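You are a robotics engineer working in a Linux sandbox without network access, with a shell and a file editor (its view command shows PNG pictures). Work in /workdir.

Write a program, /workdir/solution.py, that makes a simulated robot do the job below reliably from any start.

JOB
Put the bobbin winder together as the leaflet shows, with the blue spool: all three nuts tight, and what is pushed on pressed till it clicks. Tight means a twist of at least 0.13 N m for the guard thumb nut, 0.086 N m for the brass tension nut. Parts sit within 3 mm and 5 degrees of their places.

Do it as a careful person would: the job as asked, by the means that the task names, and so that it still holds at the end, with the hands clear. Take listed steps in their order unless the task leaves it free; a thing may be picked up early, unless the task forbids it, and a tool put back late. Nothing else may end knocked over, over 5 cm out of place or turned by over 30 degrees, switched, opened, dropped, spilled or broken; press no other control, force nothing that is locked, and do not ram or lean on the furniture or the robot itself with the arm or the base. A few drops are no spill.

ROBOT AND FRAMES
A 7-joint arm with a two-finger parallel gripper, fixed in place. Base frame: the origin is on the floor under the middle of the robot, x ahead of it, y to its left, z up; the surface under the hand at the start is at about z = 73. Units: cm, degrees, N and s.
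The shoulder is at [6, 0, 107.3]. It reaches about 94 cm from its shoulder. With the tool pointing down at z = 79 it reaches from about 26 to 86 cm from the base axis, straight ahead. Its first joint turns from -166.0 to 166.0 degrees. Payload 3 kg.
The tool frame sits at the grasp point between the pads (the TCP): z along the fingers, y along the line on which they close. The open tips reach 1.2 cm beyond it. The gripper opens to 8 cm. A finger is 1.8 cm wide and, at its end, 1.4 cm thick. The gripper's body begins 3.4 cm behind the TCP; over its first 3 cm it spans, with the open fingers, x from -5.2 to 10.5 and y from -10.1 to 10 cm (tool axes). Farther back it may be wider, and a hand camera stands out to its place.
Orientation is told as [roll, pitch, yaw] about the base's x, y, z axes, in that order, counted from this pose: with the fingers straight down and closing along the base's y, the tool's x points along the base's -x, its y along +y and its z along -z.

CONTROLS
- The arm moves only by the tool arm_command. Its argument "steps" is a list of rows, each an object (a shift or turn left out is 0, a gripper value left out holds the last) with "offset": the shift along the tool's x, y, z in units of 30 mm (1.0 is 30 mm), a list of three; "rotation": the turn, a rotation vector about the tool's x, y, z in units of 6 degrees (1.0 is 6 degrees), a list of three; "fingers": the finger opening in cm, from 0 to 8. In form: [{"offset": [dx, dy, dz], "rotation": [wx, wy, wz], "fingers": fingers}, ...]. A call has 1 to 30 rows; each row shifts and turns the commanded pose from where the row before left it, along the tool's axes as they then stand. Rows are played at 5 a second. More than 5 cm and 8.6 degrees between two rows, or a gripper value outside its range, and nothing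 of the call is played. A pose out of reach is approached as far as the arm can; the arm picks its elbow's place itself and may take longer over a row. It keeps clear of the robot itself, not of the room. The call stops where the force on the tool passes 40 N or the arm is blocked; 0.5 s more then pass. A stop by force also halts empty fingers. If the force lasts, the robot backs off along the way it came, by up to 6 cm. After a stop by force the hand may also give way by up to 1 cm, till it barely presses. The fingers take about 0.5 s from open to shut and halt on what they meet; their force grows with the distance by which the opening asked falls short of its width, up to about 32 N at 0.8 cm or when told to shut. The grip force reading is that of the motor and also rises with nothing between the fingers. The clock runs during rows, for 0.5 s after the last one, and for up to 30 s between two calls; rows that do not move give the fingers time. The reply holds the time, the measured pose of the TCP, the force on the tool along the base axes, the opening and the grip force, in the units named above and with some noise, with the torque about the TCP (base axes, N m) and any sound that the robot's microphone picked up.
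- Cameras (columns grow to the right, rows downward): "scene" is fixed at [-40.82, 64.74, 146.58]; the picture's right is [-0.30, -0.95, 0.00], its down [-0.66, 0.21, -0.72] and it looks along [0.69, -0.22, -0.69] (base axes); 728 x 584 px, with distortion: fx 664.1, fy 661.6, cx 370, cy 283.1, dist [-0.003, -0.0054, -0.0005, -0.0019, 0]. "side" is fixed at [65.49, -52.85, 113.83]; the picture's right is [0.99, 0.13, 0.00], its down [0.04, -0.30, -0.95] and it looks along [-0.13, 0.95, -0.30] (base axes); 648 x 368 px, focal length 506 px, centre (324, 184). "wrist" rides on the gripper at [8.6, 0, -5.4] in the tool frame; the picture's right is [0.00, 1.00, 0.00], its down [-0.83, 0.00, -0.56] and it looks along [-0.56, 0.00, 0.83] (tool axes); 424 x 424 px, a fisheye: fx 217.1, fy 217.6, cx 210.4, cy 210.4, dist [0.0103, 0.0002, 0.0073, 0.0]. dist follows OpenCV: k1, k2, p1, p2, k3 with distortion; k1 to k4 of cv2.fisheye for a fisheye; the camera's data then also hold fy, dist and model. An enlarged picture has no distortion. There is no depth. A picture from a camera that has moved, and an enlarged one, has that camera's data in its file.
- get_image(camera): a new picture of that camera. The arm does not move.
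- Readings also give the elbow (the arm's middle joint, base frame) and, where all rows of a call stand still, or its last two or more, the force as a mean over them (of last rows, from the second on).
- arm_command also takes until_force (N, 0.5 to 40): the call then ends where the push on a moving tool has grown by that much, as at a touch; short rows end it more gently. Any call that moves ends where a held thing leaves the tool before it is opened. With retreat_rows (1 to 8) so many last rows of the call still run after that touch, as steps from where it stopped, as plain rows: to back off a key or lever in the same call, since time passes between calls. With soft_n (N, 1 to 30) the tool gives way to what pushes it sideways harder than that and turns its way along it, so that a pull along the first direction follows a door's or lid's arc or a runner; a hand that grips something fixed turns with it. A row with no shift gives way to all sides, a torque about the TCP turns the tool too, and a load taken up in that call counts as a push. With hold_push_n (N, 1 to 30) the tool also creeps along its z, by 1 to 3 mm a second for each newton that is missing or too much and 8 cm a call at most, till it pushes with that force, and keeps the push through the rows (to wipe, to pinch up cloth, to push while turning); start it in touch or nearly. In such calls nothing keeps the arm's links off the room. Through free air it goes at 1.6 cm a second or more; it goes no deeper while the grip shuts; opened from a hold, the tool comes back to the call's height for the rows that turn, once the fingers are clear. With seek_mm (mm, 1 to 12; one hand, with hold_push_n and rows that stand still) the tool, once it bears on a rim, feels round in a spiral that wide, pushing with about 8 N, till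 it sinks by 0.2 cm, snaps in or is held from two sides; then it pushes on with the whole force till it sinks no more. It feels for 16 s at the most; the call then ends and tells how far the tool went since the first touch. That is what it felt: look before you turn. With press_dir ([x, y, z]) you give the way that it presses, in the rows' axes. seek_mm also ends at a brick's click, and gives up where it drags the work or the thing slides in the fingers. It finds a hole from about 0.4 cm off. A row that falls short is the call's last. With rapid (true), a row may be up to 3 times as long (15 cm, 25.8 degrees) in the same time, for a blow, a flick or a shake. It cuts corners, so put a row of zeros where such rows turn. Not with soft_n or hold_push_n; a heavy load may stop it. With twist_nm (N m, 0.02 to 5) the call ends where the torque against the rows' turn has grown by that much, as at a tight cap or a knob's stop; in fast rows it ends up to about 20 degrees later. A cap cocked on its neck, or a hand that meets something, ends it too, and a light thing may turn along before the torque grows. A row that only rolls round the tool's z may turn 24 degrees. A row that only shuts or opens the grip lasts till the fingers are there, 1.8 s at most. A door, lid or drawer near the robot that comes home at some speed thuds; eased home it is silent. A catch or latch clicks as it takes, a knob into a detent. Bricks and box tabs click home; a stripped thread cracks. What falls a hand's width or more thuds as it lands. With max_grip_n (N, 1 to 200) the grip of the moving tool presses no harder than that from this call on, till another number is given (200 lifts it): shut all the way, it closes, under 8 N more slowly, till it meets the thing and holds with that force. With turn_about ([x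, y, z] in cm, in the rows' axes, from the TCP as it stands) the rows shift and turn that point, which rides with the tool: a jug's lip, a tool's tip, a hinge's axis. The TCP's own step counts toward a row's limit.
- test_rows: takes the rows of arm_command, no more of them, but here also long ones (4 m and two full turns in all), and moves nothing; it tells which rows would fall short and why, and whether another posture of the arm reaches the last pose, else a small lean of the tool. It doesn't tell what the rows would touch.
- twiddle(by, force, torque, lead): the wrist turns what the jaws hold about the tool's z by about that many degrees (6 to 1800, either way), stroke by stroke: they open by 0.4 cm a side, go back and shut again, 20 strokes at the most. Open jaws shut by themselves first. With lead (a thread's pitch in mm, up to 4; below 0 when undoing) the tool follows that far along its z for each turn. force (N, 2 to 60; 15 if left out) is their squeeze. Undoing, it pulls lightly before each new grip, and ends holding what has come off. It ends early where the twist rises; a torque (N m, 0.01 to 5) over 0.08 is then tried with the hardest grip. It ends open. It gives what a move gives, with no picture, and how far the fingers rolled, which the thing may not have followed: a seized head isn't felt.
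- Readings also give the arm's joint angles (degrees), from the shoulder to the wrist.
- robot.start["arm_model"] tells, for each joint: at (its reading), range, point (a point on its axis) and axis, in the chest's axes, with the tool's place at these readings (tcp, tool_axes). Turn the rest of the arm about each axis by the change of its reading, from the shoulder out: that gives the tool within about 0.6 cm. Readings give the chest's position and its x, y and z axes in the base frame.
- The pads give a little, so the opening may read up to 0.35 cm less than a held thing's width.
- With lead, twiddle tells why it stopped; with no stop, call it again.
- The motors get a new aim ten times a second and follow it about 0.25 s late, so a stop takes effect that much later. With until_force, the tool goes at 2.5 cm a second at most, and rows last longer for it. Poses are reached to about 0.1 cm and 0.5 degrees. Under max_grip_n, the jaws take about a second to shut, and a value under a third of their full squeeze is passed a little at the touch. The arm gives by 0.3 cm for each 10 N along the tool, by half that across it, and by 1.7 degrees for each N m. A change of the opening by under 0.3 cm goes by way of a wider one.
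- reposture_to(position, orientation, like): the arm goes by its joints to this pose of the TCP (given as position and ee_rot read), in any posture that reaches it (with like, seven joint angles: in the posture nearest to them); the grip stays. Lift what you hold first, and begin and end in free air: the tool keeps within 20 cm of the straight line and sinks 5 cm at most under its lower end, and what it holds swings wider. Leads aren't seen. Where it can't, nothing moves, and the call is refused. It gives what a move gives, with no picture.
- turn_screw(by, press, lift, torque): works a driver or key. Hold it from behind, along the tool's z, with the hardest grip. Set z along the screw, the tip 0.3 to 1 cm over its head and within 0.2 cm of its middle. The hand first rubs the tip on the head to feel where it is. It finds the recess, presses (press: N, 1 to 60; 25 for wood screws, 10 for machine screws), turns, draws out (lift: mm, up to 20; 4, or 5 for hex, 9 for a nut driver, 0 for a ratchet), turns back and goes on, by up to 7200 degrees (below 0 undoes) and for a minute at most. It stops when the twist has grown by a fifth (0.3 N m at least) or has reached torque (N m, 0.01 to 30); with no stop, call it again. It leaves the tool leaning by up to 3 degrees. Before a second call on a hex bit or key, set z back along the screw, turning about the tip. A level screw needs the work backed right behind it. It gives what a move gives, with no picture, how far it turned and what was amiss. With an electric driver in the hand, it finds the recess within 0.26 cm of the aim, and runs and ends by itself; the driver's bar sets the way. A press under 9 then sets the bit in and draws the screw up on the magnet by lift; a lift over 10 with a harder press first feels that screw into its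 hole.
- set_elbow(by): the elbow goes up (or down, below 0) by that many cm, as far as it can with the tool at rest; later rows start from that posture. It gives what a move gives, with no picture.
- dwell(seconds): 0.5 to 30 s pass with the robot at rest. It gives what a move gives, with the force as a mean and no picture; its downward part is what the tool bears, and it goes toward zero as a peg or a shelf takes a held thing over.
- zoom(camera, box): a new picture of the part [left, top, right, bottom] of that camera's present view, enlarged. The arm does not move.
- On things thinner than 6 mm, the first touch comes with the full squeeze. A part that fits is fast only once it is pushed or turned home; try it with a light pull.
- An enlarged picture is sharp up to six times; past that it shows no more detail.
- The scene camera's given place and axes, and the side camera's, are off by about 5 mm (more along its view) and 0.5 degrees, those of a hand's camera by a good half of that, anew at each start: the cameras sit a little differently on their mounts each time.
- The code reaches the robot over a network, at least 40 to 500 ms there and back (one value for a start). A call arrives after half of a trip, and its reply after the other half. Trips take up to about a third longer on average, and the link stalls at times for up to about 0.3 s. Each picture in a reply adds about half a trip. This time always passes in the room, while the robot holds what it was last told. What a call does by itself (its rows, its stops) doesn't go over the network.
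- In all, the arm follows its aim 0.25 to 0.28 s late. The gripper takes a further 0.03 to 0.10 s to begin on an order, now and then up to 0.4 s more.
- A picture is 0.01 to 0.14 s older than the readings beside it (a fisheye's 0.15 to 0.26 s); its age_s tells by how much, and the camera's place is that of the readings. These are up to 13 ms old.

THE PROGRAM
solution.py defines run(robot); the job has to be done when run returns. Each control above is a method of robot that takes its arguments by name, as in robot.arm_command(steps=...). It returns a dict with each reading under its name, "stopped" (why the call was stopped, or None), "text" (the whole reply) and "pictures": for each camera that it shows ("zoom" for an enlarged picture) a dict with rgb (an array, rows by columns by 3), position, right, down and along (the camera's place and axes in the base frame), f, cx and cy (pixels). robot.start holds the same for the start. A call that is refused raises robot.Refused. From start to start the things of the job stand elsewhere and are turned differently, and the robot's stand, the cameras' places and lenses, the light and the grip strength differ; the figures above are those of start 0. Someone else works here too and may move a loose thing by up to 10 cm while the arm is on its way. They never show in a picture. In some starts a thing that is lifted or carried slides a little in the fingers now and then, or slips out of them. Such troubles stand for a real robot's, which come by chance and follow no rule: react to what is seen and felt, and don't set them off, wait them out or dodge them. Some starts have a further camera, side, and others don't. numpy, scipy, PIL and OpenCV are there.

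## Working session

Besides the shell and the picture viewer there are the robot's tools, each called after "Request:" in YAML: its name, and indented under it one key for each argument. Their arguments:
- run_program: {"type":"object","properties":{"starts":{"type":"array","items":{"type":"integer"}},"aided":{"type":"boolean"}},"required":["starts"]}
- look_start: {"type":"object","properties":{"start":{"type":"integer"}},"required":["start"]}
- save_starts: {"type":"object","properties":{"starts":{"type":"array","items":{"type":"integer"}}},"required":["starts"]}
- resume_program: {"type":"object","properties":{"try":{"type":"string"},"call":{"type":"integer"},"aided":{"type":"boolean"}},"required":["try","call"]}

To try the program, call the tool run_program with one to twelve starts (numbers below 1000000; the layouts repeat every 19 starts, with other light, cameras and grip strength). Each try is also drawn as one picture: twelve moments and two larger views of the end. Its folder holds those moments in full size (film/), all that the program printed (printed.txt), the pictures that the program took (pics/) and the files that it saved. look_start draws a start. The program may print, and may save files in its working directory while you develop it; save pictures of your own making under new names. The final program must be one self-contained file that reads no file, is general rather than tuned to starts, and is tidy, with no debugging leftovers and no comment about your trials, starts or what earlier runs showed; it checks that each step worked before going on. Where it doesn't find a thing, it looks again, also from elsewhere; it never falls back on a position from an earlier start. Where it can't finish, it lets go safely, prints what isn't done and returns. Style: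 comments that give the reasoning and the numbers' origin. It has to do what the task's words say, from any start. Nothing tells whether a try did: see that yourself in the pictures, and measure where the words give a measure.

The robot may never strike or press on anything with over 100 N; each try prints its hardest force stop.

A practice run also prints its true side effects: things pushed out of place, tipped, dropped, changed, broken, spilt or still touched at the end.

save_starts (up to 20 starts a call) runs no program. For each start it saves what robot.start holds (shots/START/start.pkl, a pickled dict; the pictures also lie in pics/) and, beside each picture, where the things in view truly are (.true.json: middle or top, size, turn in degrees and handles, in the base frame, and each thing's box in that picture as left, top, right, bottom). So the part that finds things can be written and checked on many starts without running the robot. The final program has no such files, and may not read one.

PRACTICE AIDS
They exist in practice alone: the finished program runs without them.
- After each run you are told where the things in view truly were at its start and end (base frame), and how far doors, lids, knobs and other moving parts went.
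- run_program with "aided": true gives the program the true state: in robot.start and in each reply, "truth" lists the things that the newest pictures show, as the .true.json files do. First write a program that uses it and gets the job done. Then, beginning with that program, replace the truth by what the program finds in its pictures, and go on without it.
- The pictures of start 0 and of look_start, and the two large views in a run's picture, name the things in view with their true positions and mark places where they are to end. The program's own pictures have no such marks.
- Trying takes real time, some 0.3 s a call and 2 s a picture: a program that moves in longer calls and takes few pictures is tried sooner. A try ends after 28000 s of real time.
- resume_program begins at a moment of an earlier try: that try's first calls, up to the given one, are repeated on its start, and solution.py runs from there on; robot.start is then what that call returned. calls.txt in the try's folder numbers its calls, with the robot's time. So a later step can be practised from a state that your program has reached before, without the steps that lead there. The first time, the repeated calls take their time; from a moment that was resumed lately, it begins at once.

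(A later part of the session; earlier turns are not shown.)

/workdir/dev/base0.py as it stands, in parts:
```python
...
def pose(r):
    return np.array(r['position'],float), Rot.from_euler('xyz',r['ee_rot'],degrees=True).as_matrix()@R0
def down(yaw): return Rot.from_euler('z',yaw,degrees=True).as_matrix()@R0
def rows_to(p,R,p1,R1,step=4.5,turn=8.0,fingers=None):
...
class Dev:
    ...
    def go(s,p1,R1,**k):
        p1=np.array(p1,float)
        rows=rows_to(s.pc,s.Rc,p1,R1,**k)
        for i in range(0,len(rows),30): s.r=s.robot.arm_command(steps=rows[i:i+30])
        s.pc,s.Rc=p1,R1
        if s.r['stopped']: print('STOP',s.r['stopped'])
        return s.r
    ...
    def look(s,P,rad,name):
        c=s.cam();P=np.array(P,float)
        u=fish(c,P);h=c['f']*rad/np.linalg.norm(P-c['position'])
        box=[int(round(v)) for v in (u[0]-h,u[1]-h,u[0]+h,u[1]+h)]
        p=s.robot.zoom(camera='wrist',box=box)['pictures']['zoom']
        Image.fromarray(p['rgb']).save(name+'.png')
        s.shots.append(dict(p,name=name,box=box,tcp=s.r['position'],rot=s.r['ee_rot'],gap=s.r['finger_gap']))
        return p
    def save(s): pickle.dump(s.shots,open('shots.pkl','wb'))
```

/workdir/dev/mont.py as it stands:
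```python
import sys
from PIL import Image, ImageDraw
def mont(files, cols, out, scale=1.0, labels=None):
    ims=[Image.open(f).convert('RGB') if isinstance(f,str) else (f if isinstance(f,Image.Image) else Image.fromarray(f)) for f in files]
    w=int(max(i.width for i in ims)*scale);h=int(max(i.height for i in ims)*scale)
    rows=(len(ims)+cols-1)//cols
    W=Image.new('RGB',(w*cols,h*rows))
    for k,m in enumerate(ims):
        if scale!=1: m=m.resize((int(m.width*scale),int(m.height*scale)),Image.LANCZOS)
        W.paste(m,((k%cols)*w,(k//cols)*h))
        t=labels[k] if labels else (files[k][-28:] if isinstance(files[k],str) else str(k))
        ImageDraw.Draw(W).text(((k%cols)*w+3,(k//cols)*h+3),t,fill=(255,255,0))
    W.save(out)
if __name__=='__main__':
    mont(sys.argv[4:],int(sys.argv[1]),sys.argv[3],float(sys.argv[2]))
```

View /tmp/a.png

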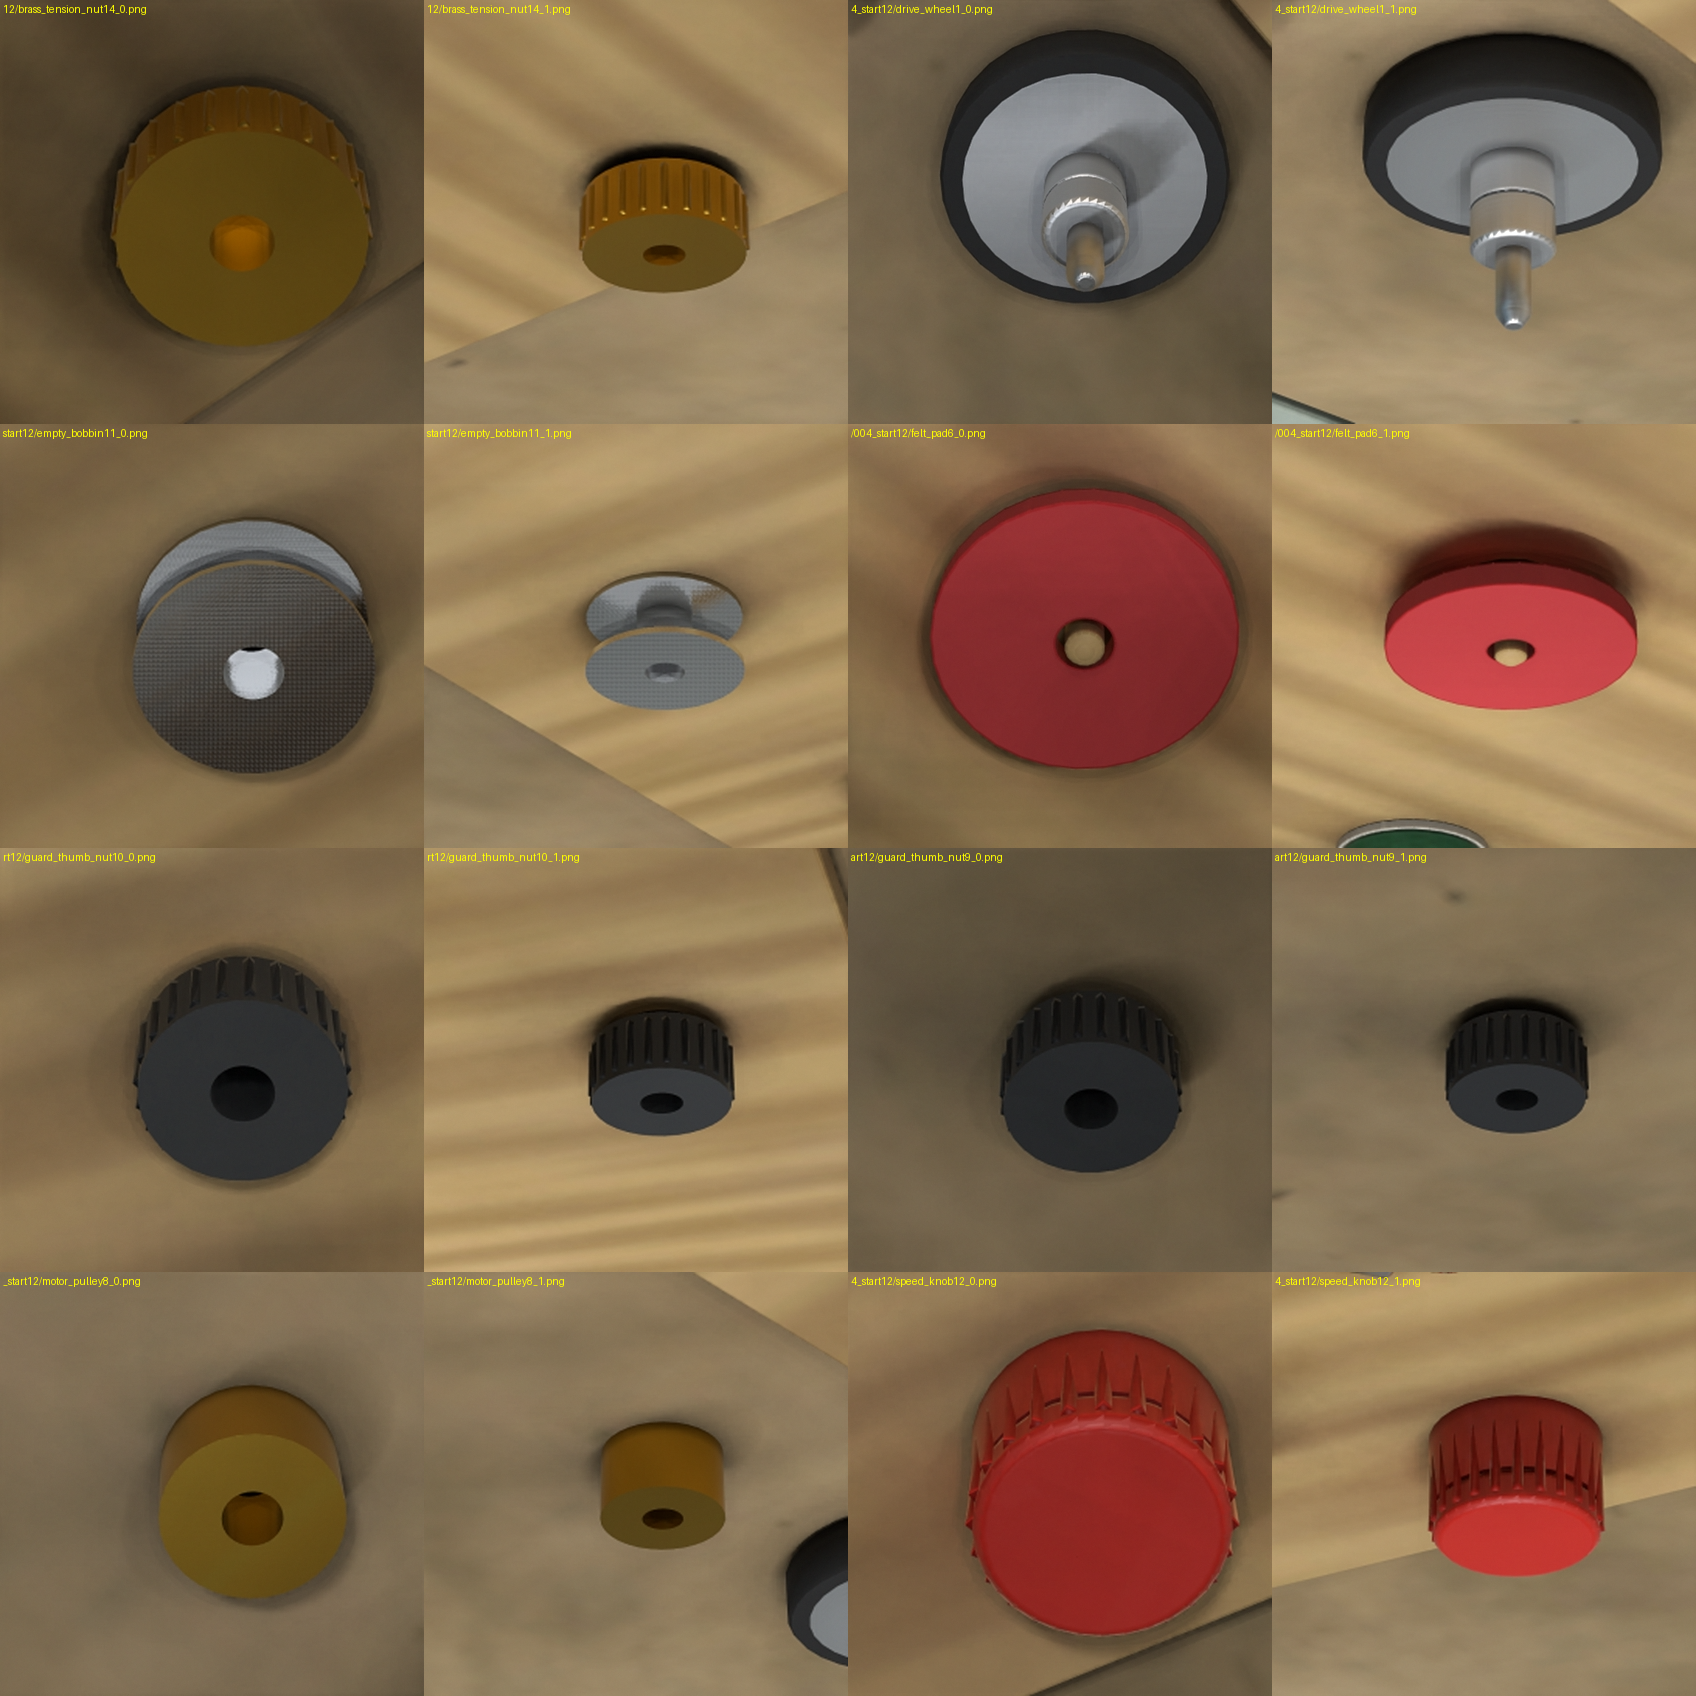

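View /tmp/b.png

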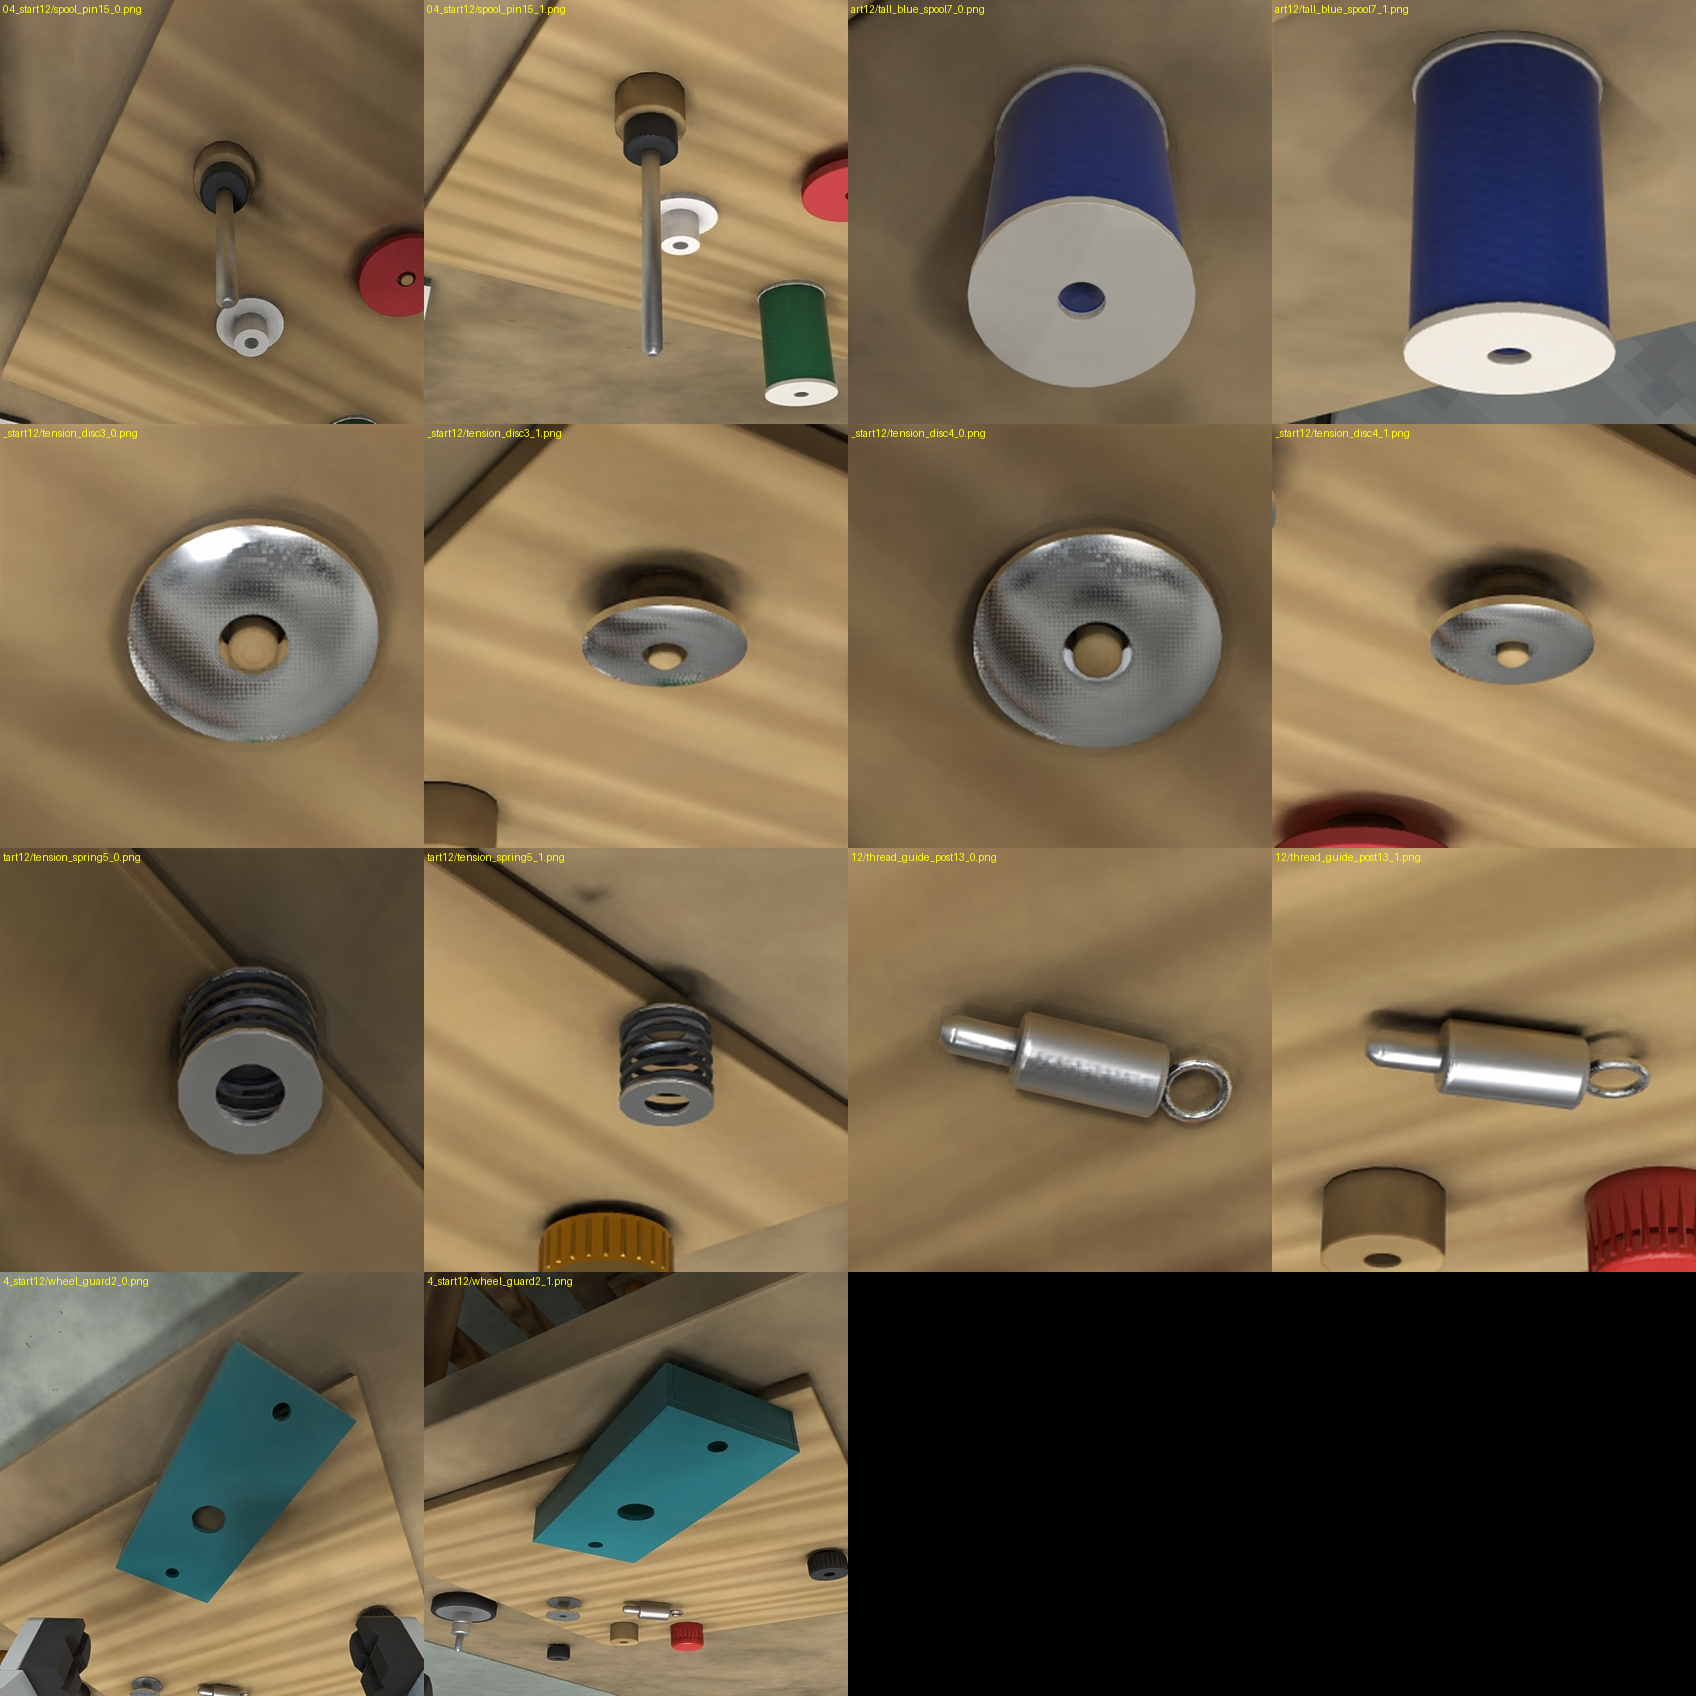

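```bash
cd /workdir; cat dev/base0.py > solution.py; cat >> solution.py <<'E'
def run(robot):
    d=Dev(robot)
    rng=np.random.default_rng(0)
    def err(p,R):
        q,Q=pose(d.r)
        return '%s %s t=%.1f'%(np.round((q-p)*10,1),np.round(Rot.from_matrix(Q@R.T).as_rotvec(degrees=True),1),d.r['t'])
    R=down(45)
    for k in range(4):
        p=np.array([40,30,95.])+rng.uniform(-6,6,3)
        d.go(p,R);print('arrive',err(p,R))
        for j in range(3):
            d.r=robot.arm_command(steps=[{'offset':[0,0,0]}]*3);print('  still',err(p,R))
        for j in range(4):
            q,Q=pose(d.r);d.go(d.pc+(p-q),d.Rc);print('  corr',err(p,R),'cmd',np.round((d.pc-p)*10,1))
        # slow descent
        for j in range(6):
            p=p-[0,0,0.5];d.go(d.pc-[0,0,.5],d.Rc,step=0.13);print('  down',err(p,R))
    # side steps
    p=np.array([40,30,92.]);d.go(p,R)
    for j in range(14):
        p=p+[0.03*(1 if j<7 else -1),0,0];d.go(p,R);print('x',err(np.array([40,30,92.]),R),np.round(p[0]-40,2)*10)
    # reach
    for lean in (0,15,30,40,50,60):
        Rl=down(0)@Rot.from_euler('y',-lean,degrees=True).as_matrix()
        print(lean,robot.test_rows(steps=rows_to(d.pc,d.Rc,np.array([96,0,74.5]),Rl,step=10,turn=15))['text'][-260:])
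    # the hand from the side camera
    sc=robot.start['pictures']['side']
    az=np.degrees(np.arctan2(sc['along'][1],sc['along'][0]))
    for k,yaw in enumerate((az-90,az)):
        P=np.array([55,5,100.]);d.go(P,down(yaw),fingers=8 if k==0 else 3)
        v=P+[0,0,8]-sc['position'];u=np.array([v@sc['right'],v@sc['down']])/(v@sc['along'])*sc['f']+[sc['cx'],sc['cy']]
        print(u,d.r['position'],d.r['ee_rot'])
        box=[int(u[0]-150),max(0,int(u[1]-85)),int(u[0]+150),int(u[1]+85)]
        p=robot.zoom(camera='side',box=box)['pictures']['zoom'];Image.fromarray(p['rgb']).save('hand%d.png'%k)
        d.shots.append(dict(p,name='hand%d'%k,tcp=d.r['position'],rot=d.r['ee_rot']))
    d.save()
E
```

```text
(no output)
```

Request:
run_program:
  starts: [0]

```text
start 0: the program ran to its end; ended at 113 s after 81 calls; force stops 0; side effects: none; picture: runs/005_start0/film.png
truly, at the start (base frame, cm): bobbin winder body middle [46.3, 46.0, 77.1], turned -31.0 degrees; drive wheel middle [83.7, 14.5, 74.9], turned -79.0 degrees; wheel guard middle [76.4, 40.1, 74.7], turned -144.0 degrees; tension disc middle [24.0, 56.0, 74.8], turned -49.0 degrees; tension disc middle [20.1, 60.5, 74.8], turned -49.0 degrees; tension spring middle [3.2, 78.7, 73.7], turned -179.0 degrees; felt pad middle [24.6, 69.8, 74.8], turned -49.0 degrees; tall blue spool middle [32.1, 54.5, 74.7], turned -138.0 degrees; motor pulley middle [50.7, 21.1, 73.6], turned 162.0 degrees; guard thumb nut middle [62.2, 37.4, 74.4], turned -87.0 degrees; guard thumb nut middle [62.8, 18.8, 74.4], turned -62.0 degrees; empty bobbin middle [76.0, 20.4, 74.3], turned 70.0 degrees; speed knob middle [48.4, 25.3, 73.9], turned -116.0 degrees; thread guide post middle [58.0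, 13.6, 75.4], turned 7.0 degrees; brass tension nut middle [11.3, 63.1, 74.0], turned -176.0 degrees; spool pin middle [30.5, 63.0, 78.6], turned -49.0 degrees
truly, at the end (base frame, cm): bobbin winder body middle [46.3, 46.0, 77.1], turned -31.0 degrees; drive wheel middle [83.7, 14.5, 74.9], turned -79.0 degrees; wheel guard middle [76.4, 40.1, 74.7], turned -144.0 degrees; tension disc middle [24.0, 56.0, 74.8], turned -49.0 degrees; tension disc middle [20.1, 60.5, 74.8], turned -49.0 degrees; tension spring middle [3.2, 78.7, 73.7], turned -179.0 degrees; felt pad middle [24.6, 69.8, 74.8], turned -49.0 degrees; tall blue spool middle [32.1, 54.5, 74.7], turned -138.0 degrees; motor pulley middle [50.7, 21.1, 73.6], turned 162.0 degrees; guard thumb nut middle [62.2, 37.4, 74.4], turned -87.0 degrees; guard thumb nut middle [62.8, 18.8, 74.4], turned -62.0 degrees; empty bobbin middle [76.0, 20.4, 74.3], turned 70.0 degrees; speed knob middle [48.4, 25.3, 73.9], turned -116.0 degrees; thread guide post middle [58.0, 13.6, 75.4], turned 7.0 degrees; brass tension nut middle [11.3, 63.1, 74.0], turned -176.0 degrees; spool pin middle [30.5, 63.0, 78.6], turned -49.0 degrees
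3.4
  down [-0.1  0.8  2.6] [ 0.1  0.1 -0.1] t=65.1
arrive [0.1 0.3 3.9] [ 0.1  0.2 -0. ] t=66.4
  still [-0.2 -0.   3.6] [ 0.1  0.1 -0.1] t=68.0
  still [-0.2 -0.   3.6] [ 0.1  0.1 -0.1] t=69.5
  still [-0.2 -0.   3.6] [ 0.1  0.1 -0.1] t=71.0
  corr [ 0.6 -0.1  0.3] [ 0.1  0.1 -0.1] t=72.1 cmd [ 0.2  0.  -3.6]
  corr [-0.3 -0.2 -0.1] [ 0.1  0.1 -0.1] t=73.2 cmd [-0.4  0.1 -3.8]
  corr [-0.   1.1 -0. ] [ 0.1  0.1 -0.1] t=74.4 cmd [-0.1  0.3 -3.7]
  corr [ 0.5 -0.8 -0. ] [ 0.1  0.1 -0.1] t=75.5 cmd [-0.1 -0.8 -3.7]
  down [ 0.4 -0.6 -0.6] [ 0.   0.1 -0.1] t=77.2
  down [ 0.2 -0.6 -0. ] [ 0.1  0.1 -0.1] t=78.9
  down [-0.1 -0.8  0.3] [ 0.1  0.1 -0.1] t=80.7
  down [-0.1 -0.4  0.6] [ 0.1  0.1 -0.1] t=82.4
  down [ 0.9 -0.5  1. ] [ 0.1  0.1 -0.1] t=84.1
  down [-0.  -0.6 -0. ] [ 0.   0.1 -0. ] t=85.8
x [ 0.9 -0.2  4.7] [ 0.1  0.1 -0.1] t=88.5 0.3
x [ 0.9 -0.2  4.7] [ 0.1  0.1 -0.1] t=89.6 0.6
x [ 0.9 -0.2  4.7] [ 0.1  0.1 -0.1] t=90.7 0.8999999999999999
x [ 0.9 -0.2  4.7] [ 0.1  0.1 -0.1] t=91.8 1.2
x [ 0.9 -0.2  4.7] [ 0.1  0.1 -0.1] t=93.1 1.5
x [2.3 0.3 4.7] [ 0.   0.1 -0.1] t=94.2 1.7999999999999998
x [2.3 0.4 4.8] [ 0.1  0.1 -0.1] t=95.4 2.1
x [2.3 0.4 4.8] [ 0.1  0.1 -0.1] t=96.5 1.7999999999999998
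x [2.3 0.4 4.8] [ 0.1  0.1 -0.1] t=97.7 1.5
x [2.3 0.4 4.8] [ 0.1  0.1 -0.1] t=98.8 1.2
x [1.  0.6 4.8] [ 0.1  0.1 -0.1] t=99.8 0.8999999999999999
x [1.  0.5 4.8] [ 0.1  0.1 -0.1] t=101.0 0.6
x [1.  0.5 4.8] [ 0.1  0.1 -0.1] t=102.1 0.3
x [1.  0.5 4.8] [ 0.1  0.1 -0.1] t=103.2 0.0
0 would fall short: row 6, 7 (row 6: the arm is stretched; short by 2.4 cm and 2.0 degrees; no clear posture reaches the last pose from here)
15 would fall short: row 7 (row 7: the arm is stretched; short by 7.0 cm and 5.0 degrees; no clear posture reaches the last pose from here)
30 would fall short: row 7 (row 7: the arm is stretched; short by 3.1 cm and 2.0 degrees; no clear posture reaches the last pose from here)
40 would fall short: row 7 (row 7: the arm is stretched; short by 1.7 cm and 1.0 degrees; no clear posture reaches the last pose from here)
50 would fall short: row 7 (row 7: the arm is stretched; short by 1.5 cm and 1.0 degrees; no clear posture reaches the last pose from here)
60 would fall short: row 7 (row 7: joint 2 at its end (1 is at the shoulder); short by 2.0 cm and 2.0 degrees; no clear posture reaches the last pose from here)
[300.5160468   79.46198824] [55.18, 4.89, 100.47] [0.2, -0.1, 7.5]
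[300.5160468   79.46198824] [55.09, 5.03, 100.41] [0.1, -0.1, 97.9]
```

```bash
cd /workdir; d=$(ls -d runs/* | tail -1); cat $d/printed.txt | cut -c1-300; python3 dev/mont.py 2 1.4 /tmp/a.png $d/hand*.png
```

```text
arrive [0.1 1.1 1. ] [ 0.1  0.1 -0. ] t=3.1
  still [0.9 0.4 0.2] [ 0.   0.1 -0.1] t=5.4
  still [ 0.8 -0.1  0.6] [ 0.1  0.1 -0.1] t=6.9
  still [ 0.8 -0.1  0.6] [ 0.1  0.1 -0.1] t=8.5
  corr [-0.2  0.1 -0.5] [ 0.1  0.1 -0.1] t=9.6 cmd [-0.8  0.1 -0.6]
  corr [-0.2  0.1 -0.5] [ 0.1  0.1 -0.1] t=10.7 cmd [-0.5 -0.1 -0.1]
  corr [ 0.7 -0.4  0.6] [ 0.1  0.1 -0.1] t=11.8 cmd [-0.3 -0.2  0.5]
  corr [-0.3 -0.1  0.7] [ 0.1  0.1 -0.1] t=12.9 cmd [-1.   0.2 -0.1]
  down [-0.7  0.1  0.3] [ 0.1  0.1 -0.1] t=14.7
  down [-0.7  0.1  0.9] [ 0.1  0.1 -0.1] t=16.4
  down [-0.7  0.2  0.8] [ 0.1  0.1 -0.1] t=18.1
  down [-0.3  0.1  0.3] [ 0.   0.1 -0.1] t=19.8
  down [-0.4  0.1  1.4] [ 0.   0.1 -0.1] t=21.6
  down [-0.1  0.1  1.6] [ 0.1  0.1 -0.1] t=23.2
arrive [ 0.3 -1.   2. ] [ 0.1 -0.1 -0.1] t=25.0
  still [ 0.5 -0.9  1.7] [ 0.1  0.1 -0.1] t=26.5
  still [ 0.5 -0.9  1.7] [ 0.1  0.1 -0.1] t=28.0
  still [ 0.5 -0.9  1.7] [ 0.1  0.1 -0.1] t=29.5
  corr [-0.1  0.3 -0.3] [ 0.1  0.1 -0.1] t=30.7 cmd [-0.5  0.9 -1.7]
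  corr [-0.1  0.1 -0.1] [ 0.1  0.1 -0.1] t=31.8 cmd [-0.4  0.6 -1.3]
  corr [-0.1  0.1 -0.2] [ 0.1  0.1 -0.1] t=32.9 cmd [-0.4  0.5 -1.2]
  corr [-0.1  0.1  1.1] [ 0.1  0.1 -0.1] t=34.0 cmd [-0.3  0.4 -1. ]
  down [-0.2  0.3  1. ] [ 0.   0.1 -0.1] t=35.7
  down [-0.1  0.5  1.2] [ 0.1  0.1 -0.1] t=37.4
  down [-0.2  0.7  0.5] [ 0.   0.1 -0.1] t=39.2
  down [0.  0.5 0.9] [ 0.   0.1 -0.1] t=40.9
  down [0.3 0.6 1.6] [ 0.1  0.1 -0.1] t=42.6
  down [0.1 0.6 1.9] [ 0.1  0.1 -0.1] t=44.3
arrive [1.2 0.3 2.8] [ 0.1  0.2 -0.1] t=45.7
  still [0.8 0.5 2.9] [ 0.1  0.1 -0.1] t=47.2
  still [0.8 0.5 2.9] [ 0.1  0.1 -0.1] t=48.8
  still [0.8 0.5 2.9] [ 0.1  0.1 -0.1] t=50.2
  corr [-0.4 -0.3 -0.5] [ 0.   0.1 -0.1] t=51.4 cmd [-0.8 -0.5 -2.9]
  corr [-0.3 -0.2 -0.3] [ 0.1  0.1 -0.1] t=52.5 cmd [-0.4 -0.1 -2.3]
  corr [-0.3 -0.2 -0.3] [ 0.1  0.1 -0.1] t=53.6 cmd [-0.1  0.1 -2. ]
  corr [1.  0.3 0.8] [ 0.1  0.1 -0.1] t=54.7 cmd [ 0.2  0.4 -1.7]
  down [0.4 0.5 0.9] [ 0.1  0.1 -0.1] t=56.4
  down [0.7 0.4 1.2] [ 0.   0.1 -0.1] t=58.1
  down [0.5 0.5 1.6] [ 0.   0.1 -0.1] t=59.8
  down [0.8 0.7 1.2] [ 0.1  0.1 -0.1] t=61.6
  down [-0.2  0.9  2.3] [ 0.1  0.1 -0.1] t=63.4
  down [-0.1  0.8  2.6] [ 0.1  0.1 -0.1] t=65.1
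arrive [0.1 0.3 3.9] [ 0.1  0.2 -0. ] t=66.4
  still [-0.2 -0.   3.6] [ 0.1  0.1 -0.1] t=68.0
  still [-0.2 -0.   3.6] [ 0.1  0.1 -0.1] t=69.5
  still [-0.2 -0.   3.6] [ 0.1  0.1 -0.1] t=71.0
  corr [ 0.6 -0.1  0.3] [ 0.1  0.1 -0.1] t=72.1 cmd [ 0.2  0.  -3.6]
  corr [-0.3 -0.2 -0.1] [ 0.1  0.1 -0.1] t=73.2 cmd [-0.4  0.1 -3.8]
  corr [-0.   1.1 -0. ] [ 0.1  0.1 -0.1] t=74.4 cmd [-0.1  0.3 -3.7]
  corr [ 0.5 -0.8 -0. ] [ 0.1  0.1 -0.1] t=75.5 cmd [-0.1 -0.8 -3.7]
  down [ 0.4 -0.6 -0.6] [ 0.   0.1 -0.1] t=77.2
  down [ 0.2 -0.6 -0. ] [ 0.1  0.1 -0.1] t=78.9
  down [-0.1 -0.8  0.3] [ 0.1  0.1 -0.1] t=80.7
  down [-0.1 -0.4  0.6] [ 0.1  0.1 -0.1] t=82.4
  down [ 0.9 -0.5  1. ] [ 0.1  0.1 -0.1] t=84.1
  down [-0.  -0.6 -0. ] [ 0.   0.1 -0. ] t=85.8
x [ 0.9 -0.2  4.7] [ 0.1  0.1 -0.1] t=88.5 0.3
x [ 0.9 -0.2  4.7] [ 0.1  0.1 -0.1] t=89.6 0.6
x [ 0.9 -0.2  4.7] [ 0.1  0.1 -0.1] t=90.7 0.8999999999999999
x [ 0.9 -0.2  4.7] [ 0.1  0.1 -0.1] t=91.8 1.2
x [ 0.9 -0.2  4.7] [ 0.1  0.1 -0.1] t=93.1 1.5
x [2.3 0.3 4.7] [ 0.   0.1 -0.1] t=94.2 1.7999999999999998
x [2.3 0.4 4.8] [ 0.1  0.1 -0.1] t=95.4 2.1
x [2.3 0.4 4.8] [ 0.1  0.1 -0.1] t=96.5 1.7999999999999998
x [2.3 0.4 4.8] [ 0.1  0.1 -0.1] t=97.7 1.5
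x [2.3 0.4 4.8] [ 0.1  0.1 -0.1] t=98.8 1.2
x [1.  0.6 4.8] [ 0.1  0.1 -0.1] t=99.8 0.8999999999999999
x [1.  0.5 4.8] [ 0.1  0.1 -0.1] t=101.0 0.6
x [1.  0.5 4.8] [ 0.1  0.1 -0.1] t=102.1 0.3
x [1.  0.5 4.8] [ 0.1  0.1 -0.1] t=103.2 0.0
0 would fall short: row 6, 7 (row 6: the arm is stretched; short by 2.4 cm and 2.0 degrees; no clear posture reaches the last pose from here)
15 would fall short: row 7 (row 7: the arm is stretched; short by 7.0 cm and 5.0 degrees; no clear posture reaches the last pose from here)
30 would fall short: row 7 (row 7: the arm is stretched; short by 3.1 cm and 2.0 degrees; no clear posture reaches the last pose from here)
40 would fall short: row 7 (row 7: the arm is stretched; short by 1.7 cm and 1.0 degrees; no clear posture reaches the last pose from here)
50 would fall short: row 7 (row 7: the arm is stretched; short by 1.5 cm and 1.0 degrees; no clear posture reaches the last pose from here)
60 would fall short: row 7 (row 7: joint 2 at its end (1 is at the shoulder); short by 2.0 cm and 2.0 degrees; no clear posture reaches the last pose from here)
[300.5160468   79.46198824] [55.18, 4.89, 100.47] [0.2, -0.1, 7.5]
[300.5160468   79.46198824] [55.09, 5.03, 100.41] [0.1, -0.1, 97.9]
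```

View /tmp/a.png

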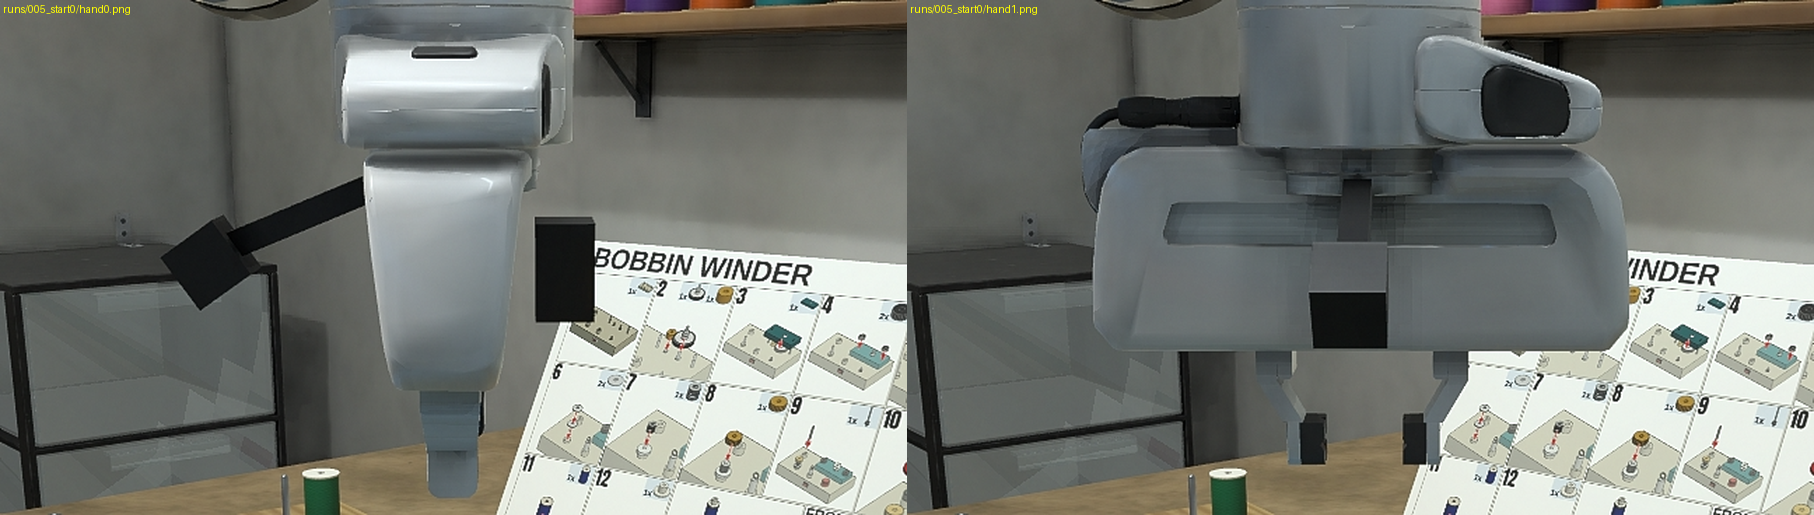

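```bash
cd /workdir; cat > /tmp/h.py <<'E'
import sys;sys.path.insert(0,'dev')
from base0 import *
S=pickle.load(open('runs/005_start0/shots.pkl','rb'))
def bp(s,u,axis,val):
    p,R=pose({'position':s['tcp'],'ee_rot':s['rot']})
    d=s['along']+s['right']*(u[0]/1.4-s['cx'])/s['f']+s['down']*(u[1]/1.4-s['cy'])/s['f']
    o=R.T@(s['position']-p);d=R.T@d
    t=(val-o[axis])/d[axis];return np.round(o+t*d,2)
s=S[0]
print('cam in tool',bp(s,(0,0),1,-1000)*0, )
for n,u,y in [('tipL',(428,498),-5),('tipR',(478,498),-5),('f up L',(420,392),-6),('f up R',(479,392),-6),('palmL',(393,388),-9.5),('palmR',(497,388),-9.5),('topL',(366,170),-8),('topR',(530,170),-8),
 ('cube low',(200,310),-1.4),('cube out',(161,258),-1.4),('cube top',(217,218),-1.4),('cube in',(254,270),-1.4),('bar',(362,203),-.5),('box bl',(536,321),-1.5),('box br',(594,321),-1.5),('box tr',(594,224),-1.5),('l7 L',(334,40),0),('l7 R',(572,140),0)]:
    print(n,bp(s,u,1,y))
s=S[1]
for n,u,x in [('tip in',(1326,464),.9),('tip out',(1289,464),.9),('tip in R',(1403,464),.9),('tip outR',(1440,464),.9),('padtop',(1326,420),.9),('knee',(1283,422),.9),('up',(1257,385),1),('up in',(1290,375),1),('upR',(1468,385),1),('palm L',(1100,348),1.9),('palm R',(1625,340),1.9),('wide',(1093,310),0),('top',(1140,150),2),('cube',(1310,347),8.5),('cube',(1387,347),8.5),('l7',(1240,100),0),('l7 knob',(1602,110),1),('cable',(1082,150),-1)]:
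    print(n,bp(s,(u[0]-907,u[1]),0,x))
E
python3 /tmp/h.py
```

```text
cam in tool [-0. -0.  0.]
tipL [ 1.03 -5.    1.15]
tipR [-0.78 -5.    1.16]
f up L [ 1.16 -6.   -2.95]
f up R [-0.9  -6.   -2.95]
palmL [ 1.78 -9.5  -3.79]
palmR [-1.6  -9.5  -3.79]
topL [  2.58  -8.   -10.59]
topR [ -2.68  -8.   -10.58]
cube low [ 9.64 -1.4  -5.14]
cube out [10.96 -1.4  -7.06]
cube top [ 8.8 -1.4 -8.5]
cube in [ 7.54 -1.4  -6.61]
bar [ 3.56 -0.5  -8.96]
box bl [-2.9  -1.5  -4.73]
box br [-5.06 -1.5  -4.72]
box tr [-5.02 -1.5  -8.27]
l7 L [  4.43   0.   -14.7 ]
l7 R [ -4.23   0.   -11.19]
tip in [0.9  1.58 0.89]
tip out [0.9  3.02 0.89]
tip in R [ 0.9  -1.41  0.89]
tip outR [ 0.9  -2.85  0.89]
padtop [ 0.9   1.55 -0.85]
knee [ 0.9   3.21 -0.77]
up [ 1.    4.15 -2.24]
up in [ 1.    2.88 -2.62]
upR [ 1.   -3.91 -2.24]
palm L [ 1.9   9.86 -3.81]
palm R [ 1.9  -9.74 -4.13]
wide [ 0.   10.45 -4.94]
top [  2.     7.96 -10.96]
cube [ 8.5   1.52 -4.97]
cube [ 8.5  -1.02 -4.98]
l7 [  0.     4.54 -12.66]
l7 knob [  1.    -8.69 -12.35]
cable [ -1.    10.69 -10.83]
```

```bash
cd /workdir; cat >> dev/base0.py <<'E'
def tilted(yaw,lean): return down(yaw)@Rot.from_euler('y',-lean,degrees=True).as_matrix()
def view_pose(d,P,yaw,lean,dist,off=0,side=0):
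    R=tilted(yaw,lean)
    ray=R@d.cR@Rot.from_euler('xy',[off,side],degrees=True).apply([0,0,1.])
    return np.array(P)-ray*dist-R@d.cp,R
E
cat dev/base0.py > solution.py; cat >> solution.py <<'E'
def run(robot):
    d=Dev(robot);T=robot.start['truth']
    b=np.array(T[0]['centre']);az0=np.degrees(np.arctan2(b[1],b[0]-6))
    u=lambda a:np.array([np.cos(np.radians(a)),np.sin(np.radians(a)),0]);O=np.array([6,0,0.])
    def shot(P,rad,name):
        p=d.look(P,rad,name);d.shots[-1]['truth']=T
    d.go(d.pc*[1,1,0]+[0,0,106],d.Rc)
    for i,az in enumerate(az0+np.arange(-54,55,18)):
        d.go(O+u(az)*58+[0,0,104],down(az))
        d.r=robot.dwell(seconds=.5)
        shot(O+u(az)*48+[0,0,73],15,'near%d'%i)
        shot(O+u(az)*73+[0,0,73],15,'far%d'%i)
        if i==3:
            p=robot.get_image(camera='wrist')['pictures']['wrist'];d.shots.append(dict(p,name='fish',tcp=d.r['position'],rot=d.r['ee_rot']))
    for i,(dy,lean,dist,off) in enumerate([(0,0,32,15),(60,0,27,10),(120,0,27,0),(-60,0,27,10),(-90,0,27,0),(0,25,32,0),(0,-25,30,10),(0,0,22,30)]):
        p,R=view_pose(d,b,az0+dy,lean,dist,off)
        r=d.go(p,R);d.r=robot.dwell(seconds=.5);print(np.round(p,1),d.r['position'],d.r['ee_rot'])
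        shot(b,12.5,'body%d'%i)
        a=T[0]['yaw']
        shot(b+u(a)*5,6.5,'bodyR%d'%i)
        shot(b-u(a)*5,6.5,'bodyL%d'%i)
    d.save()
E
```

```text
(no output)
```

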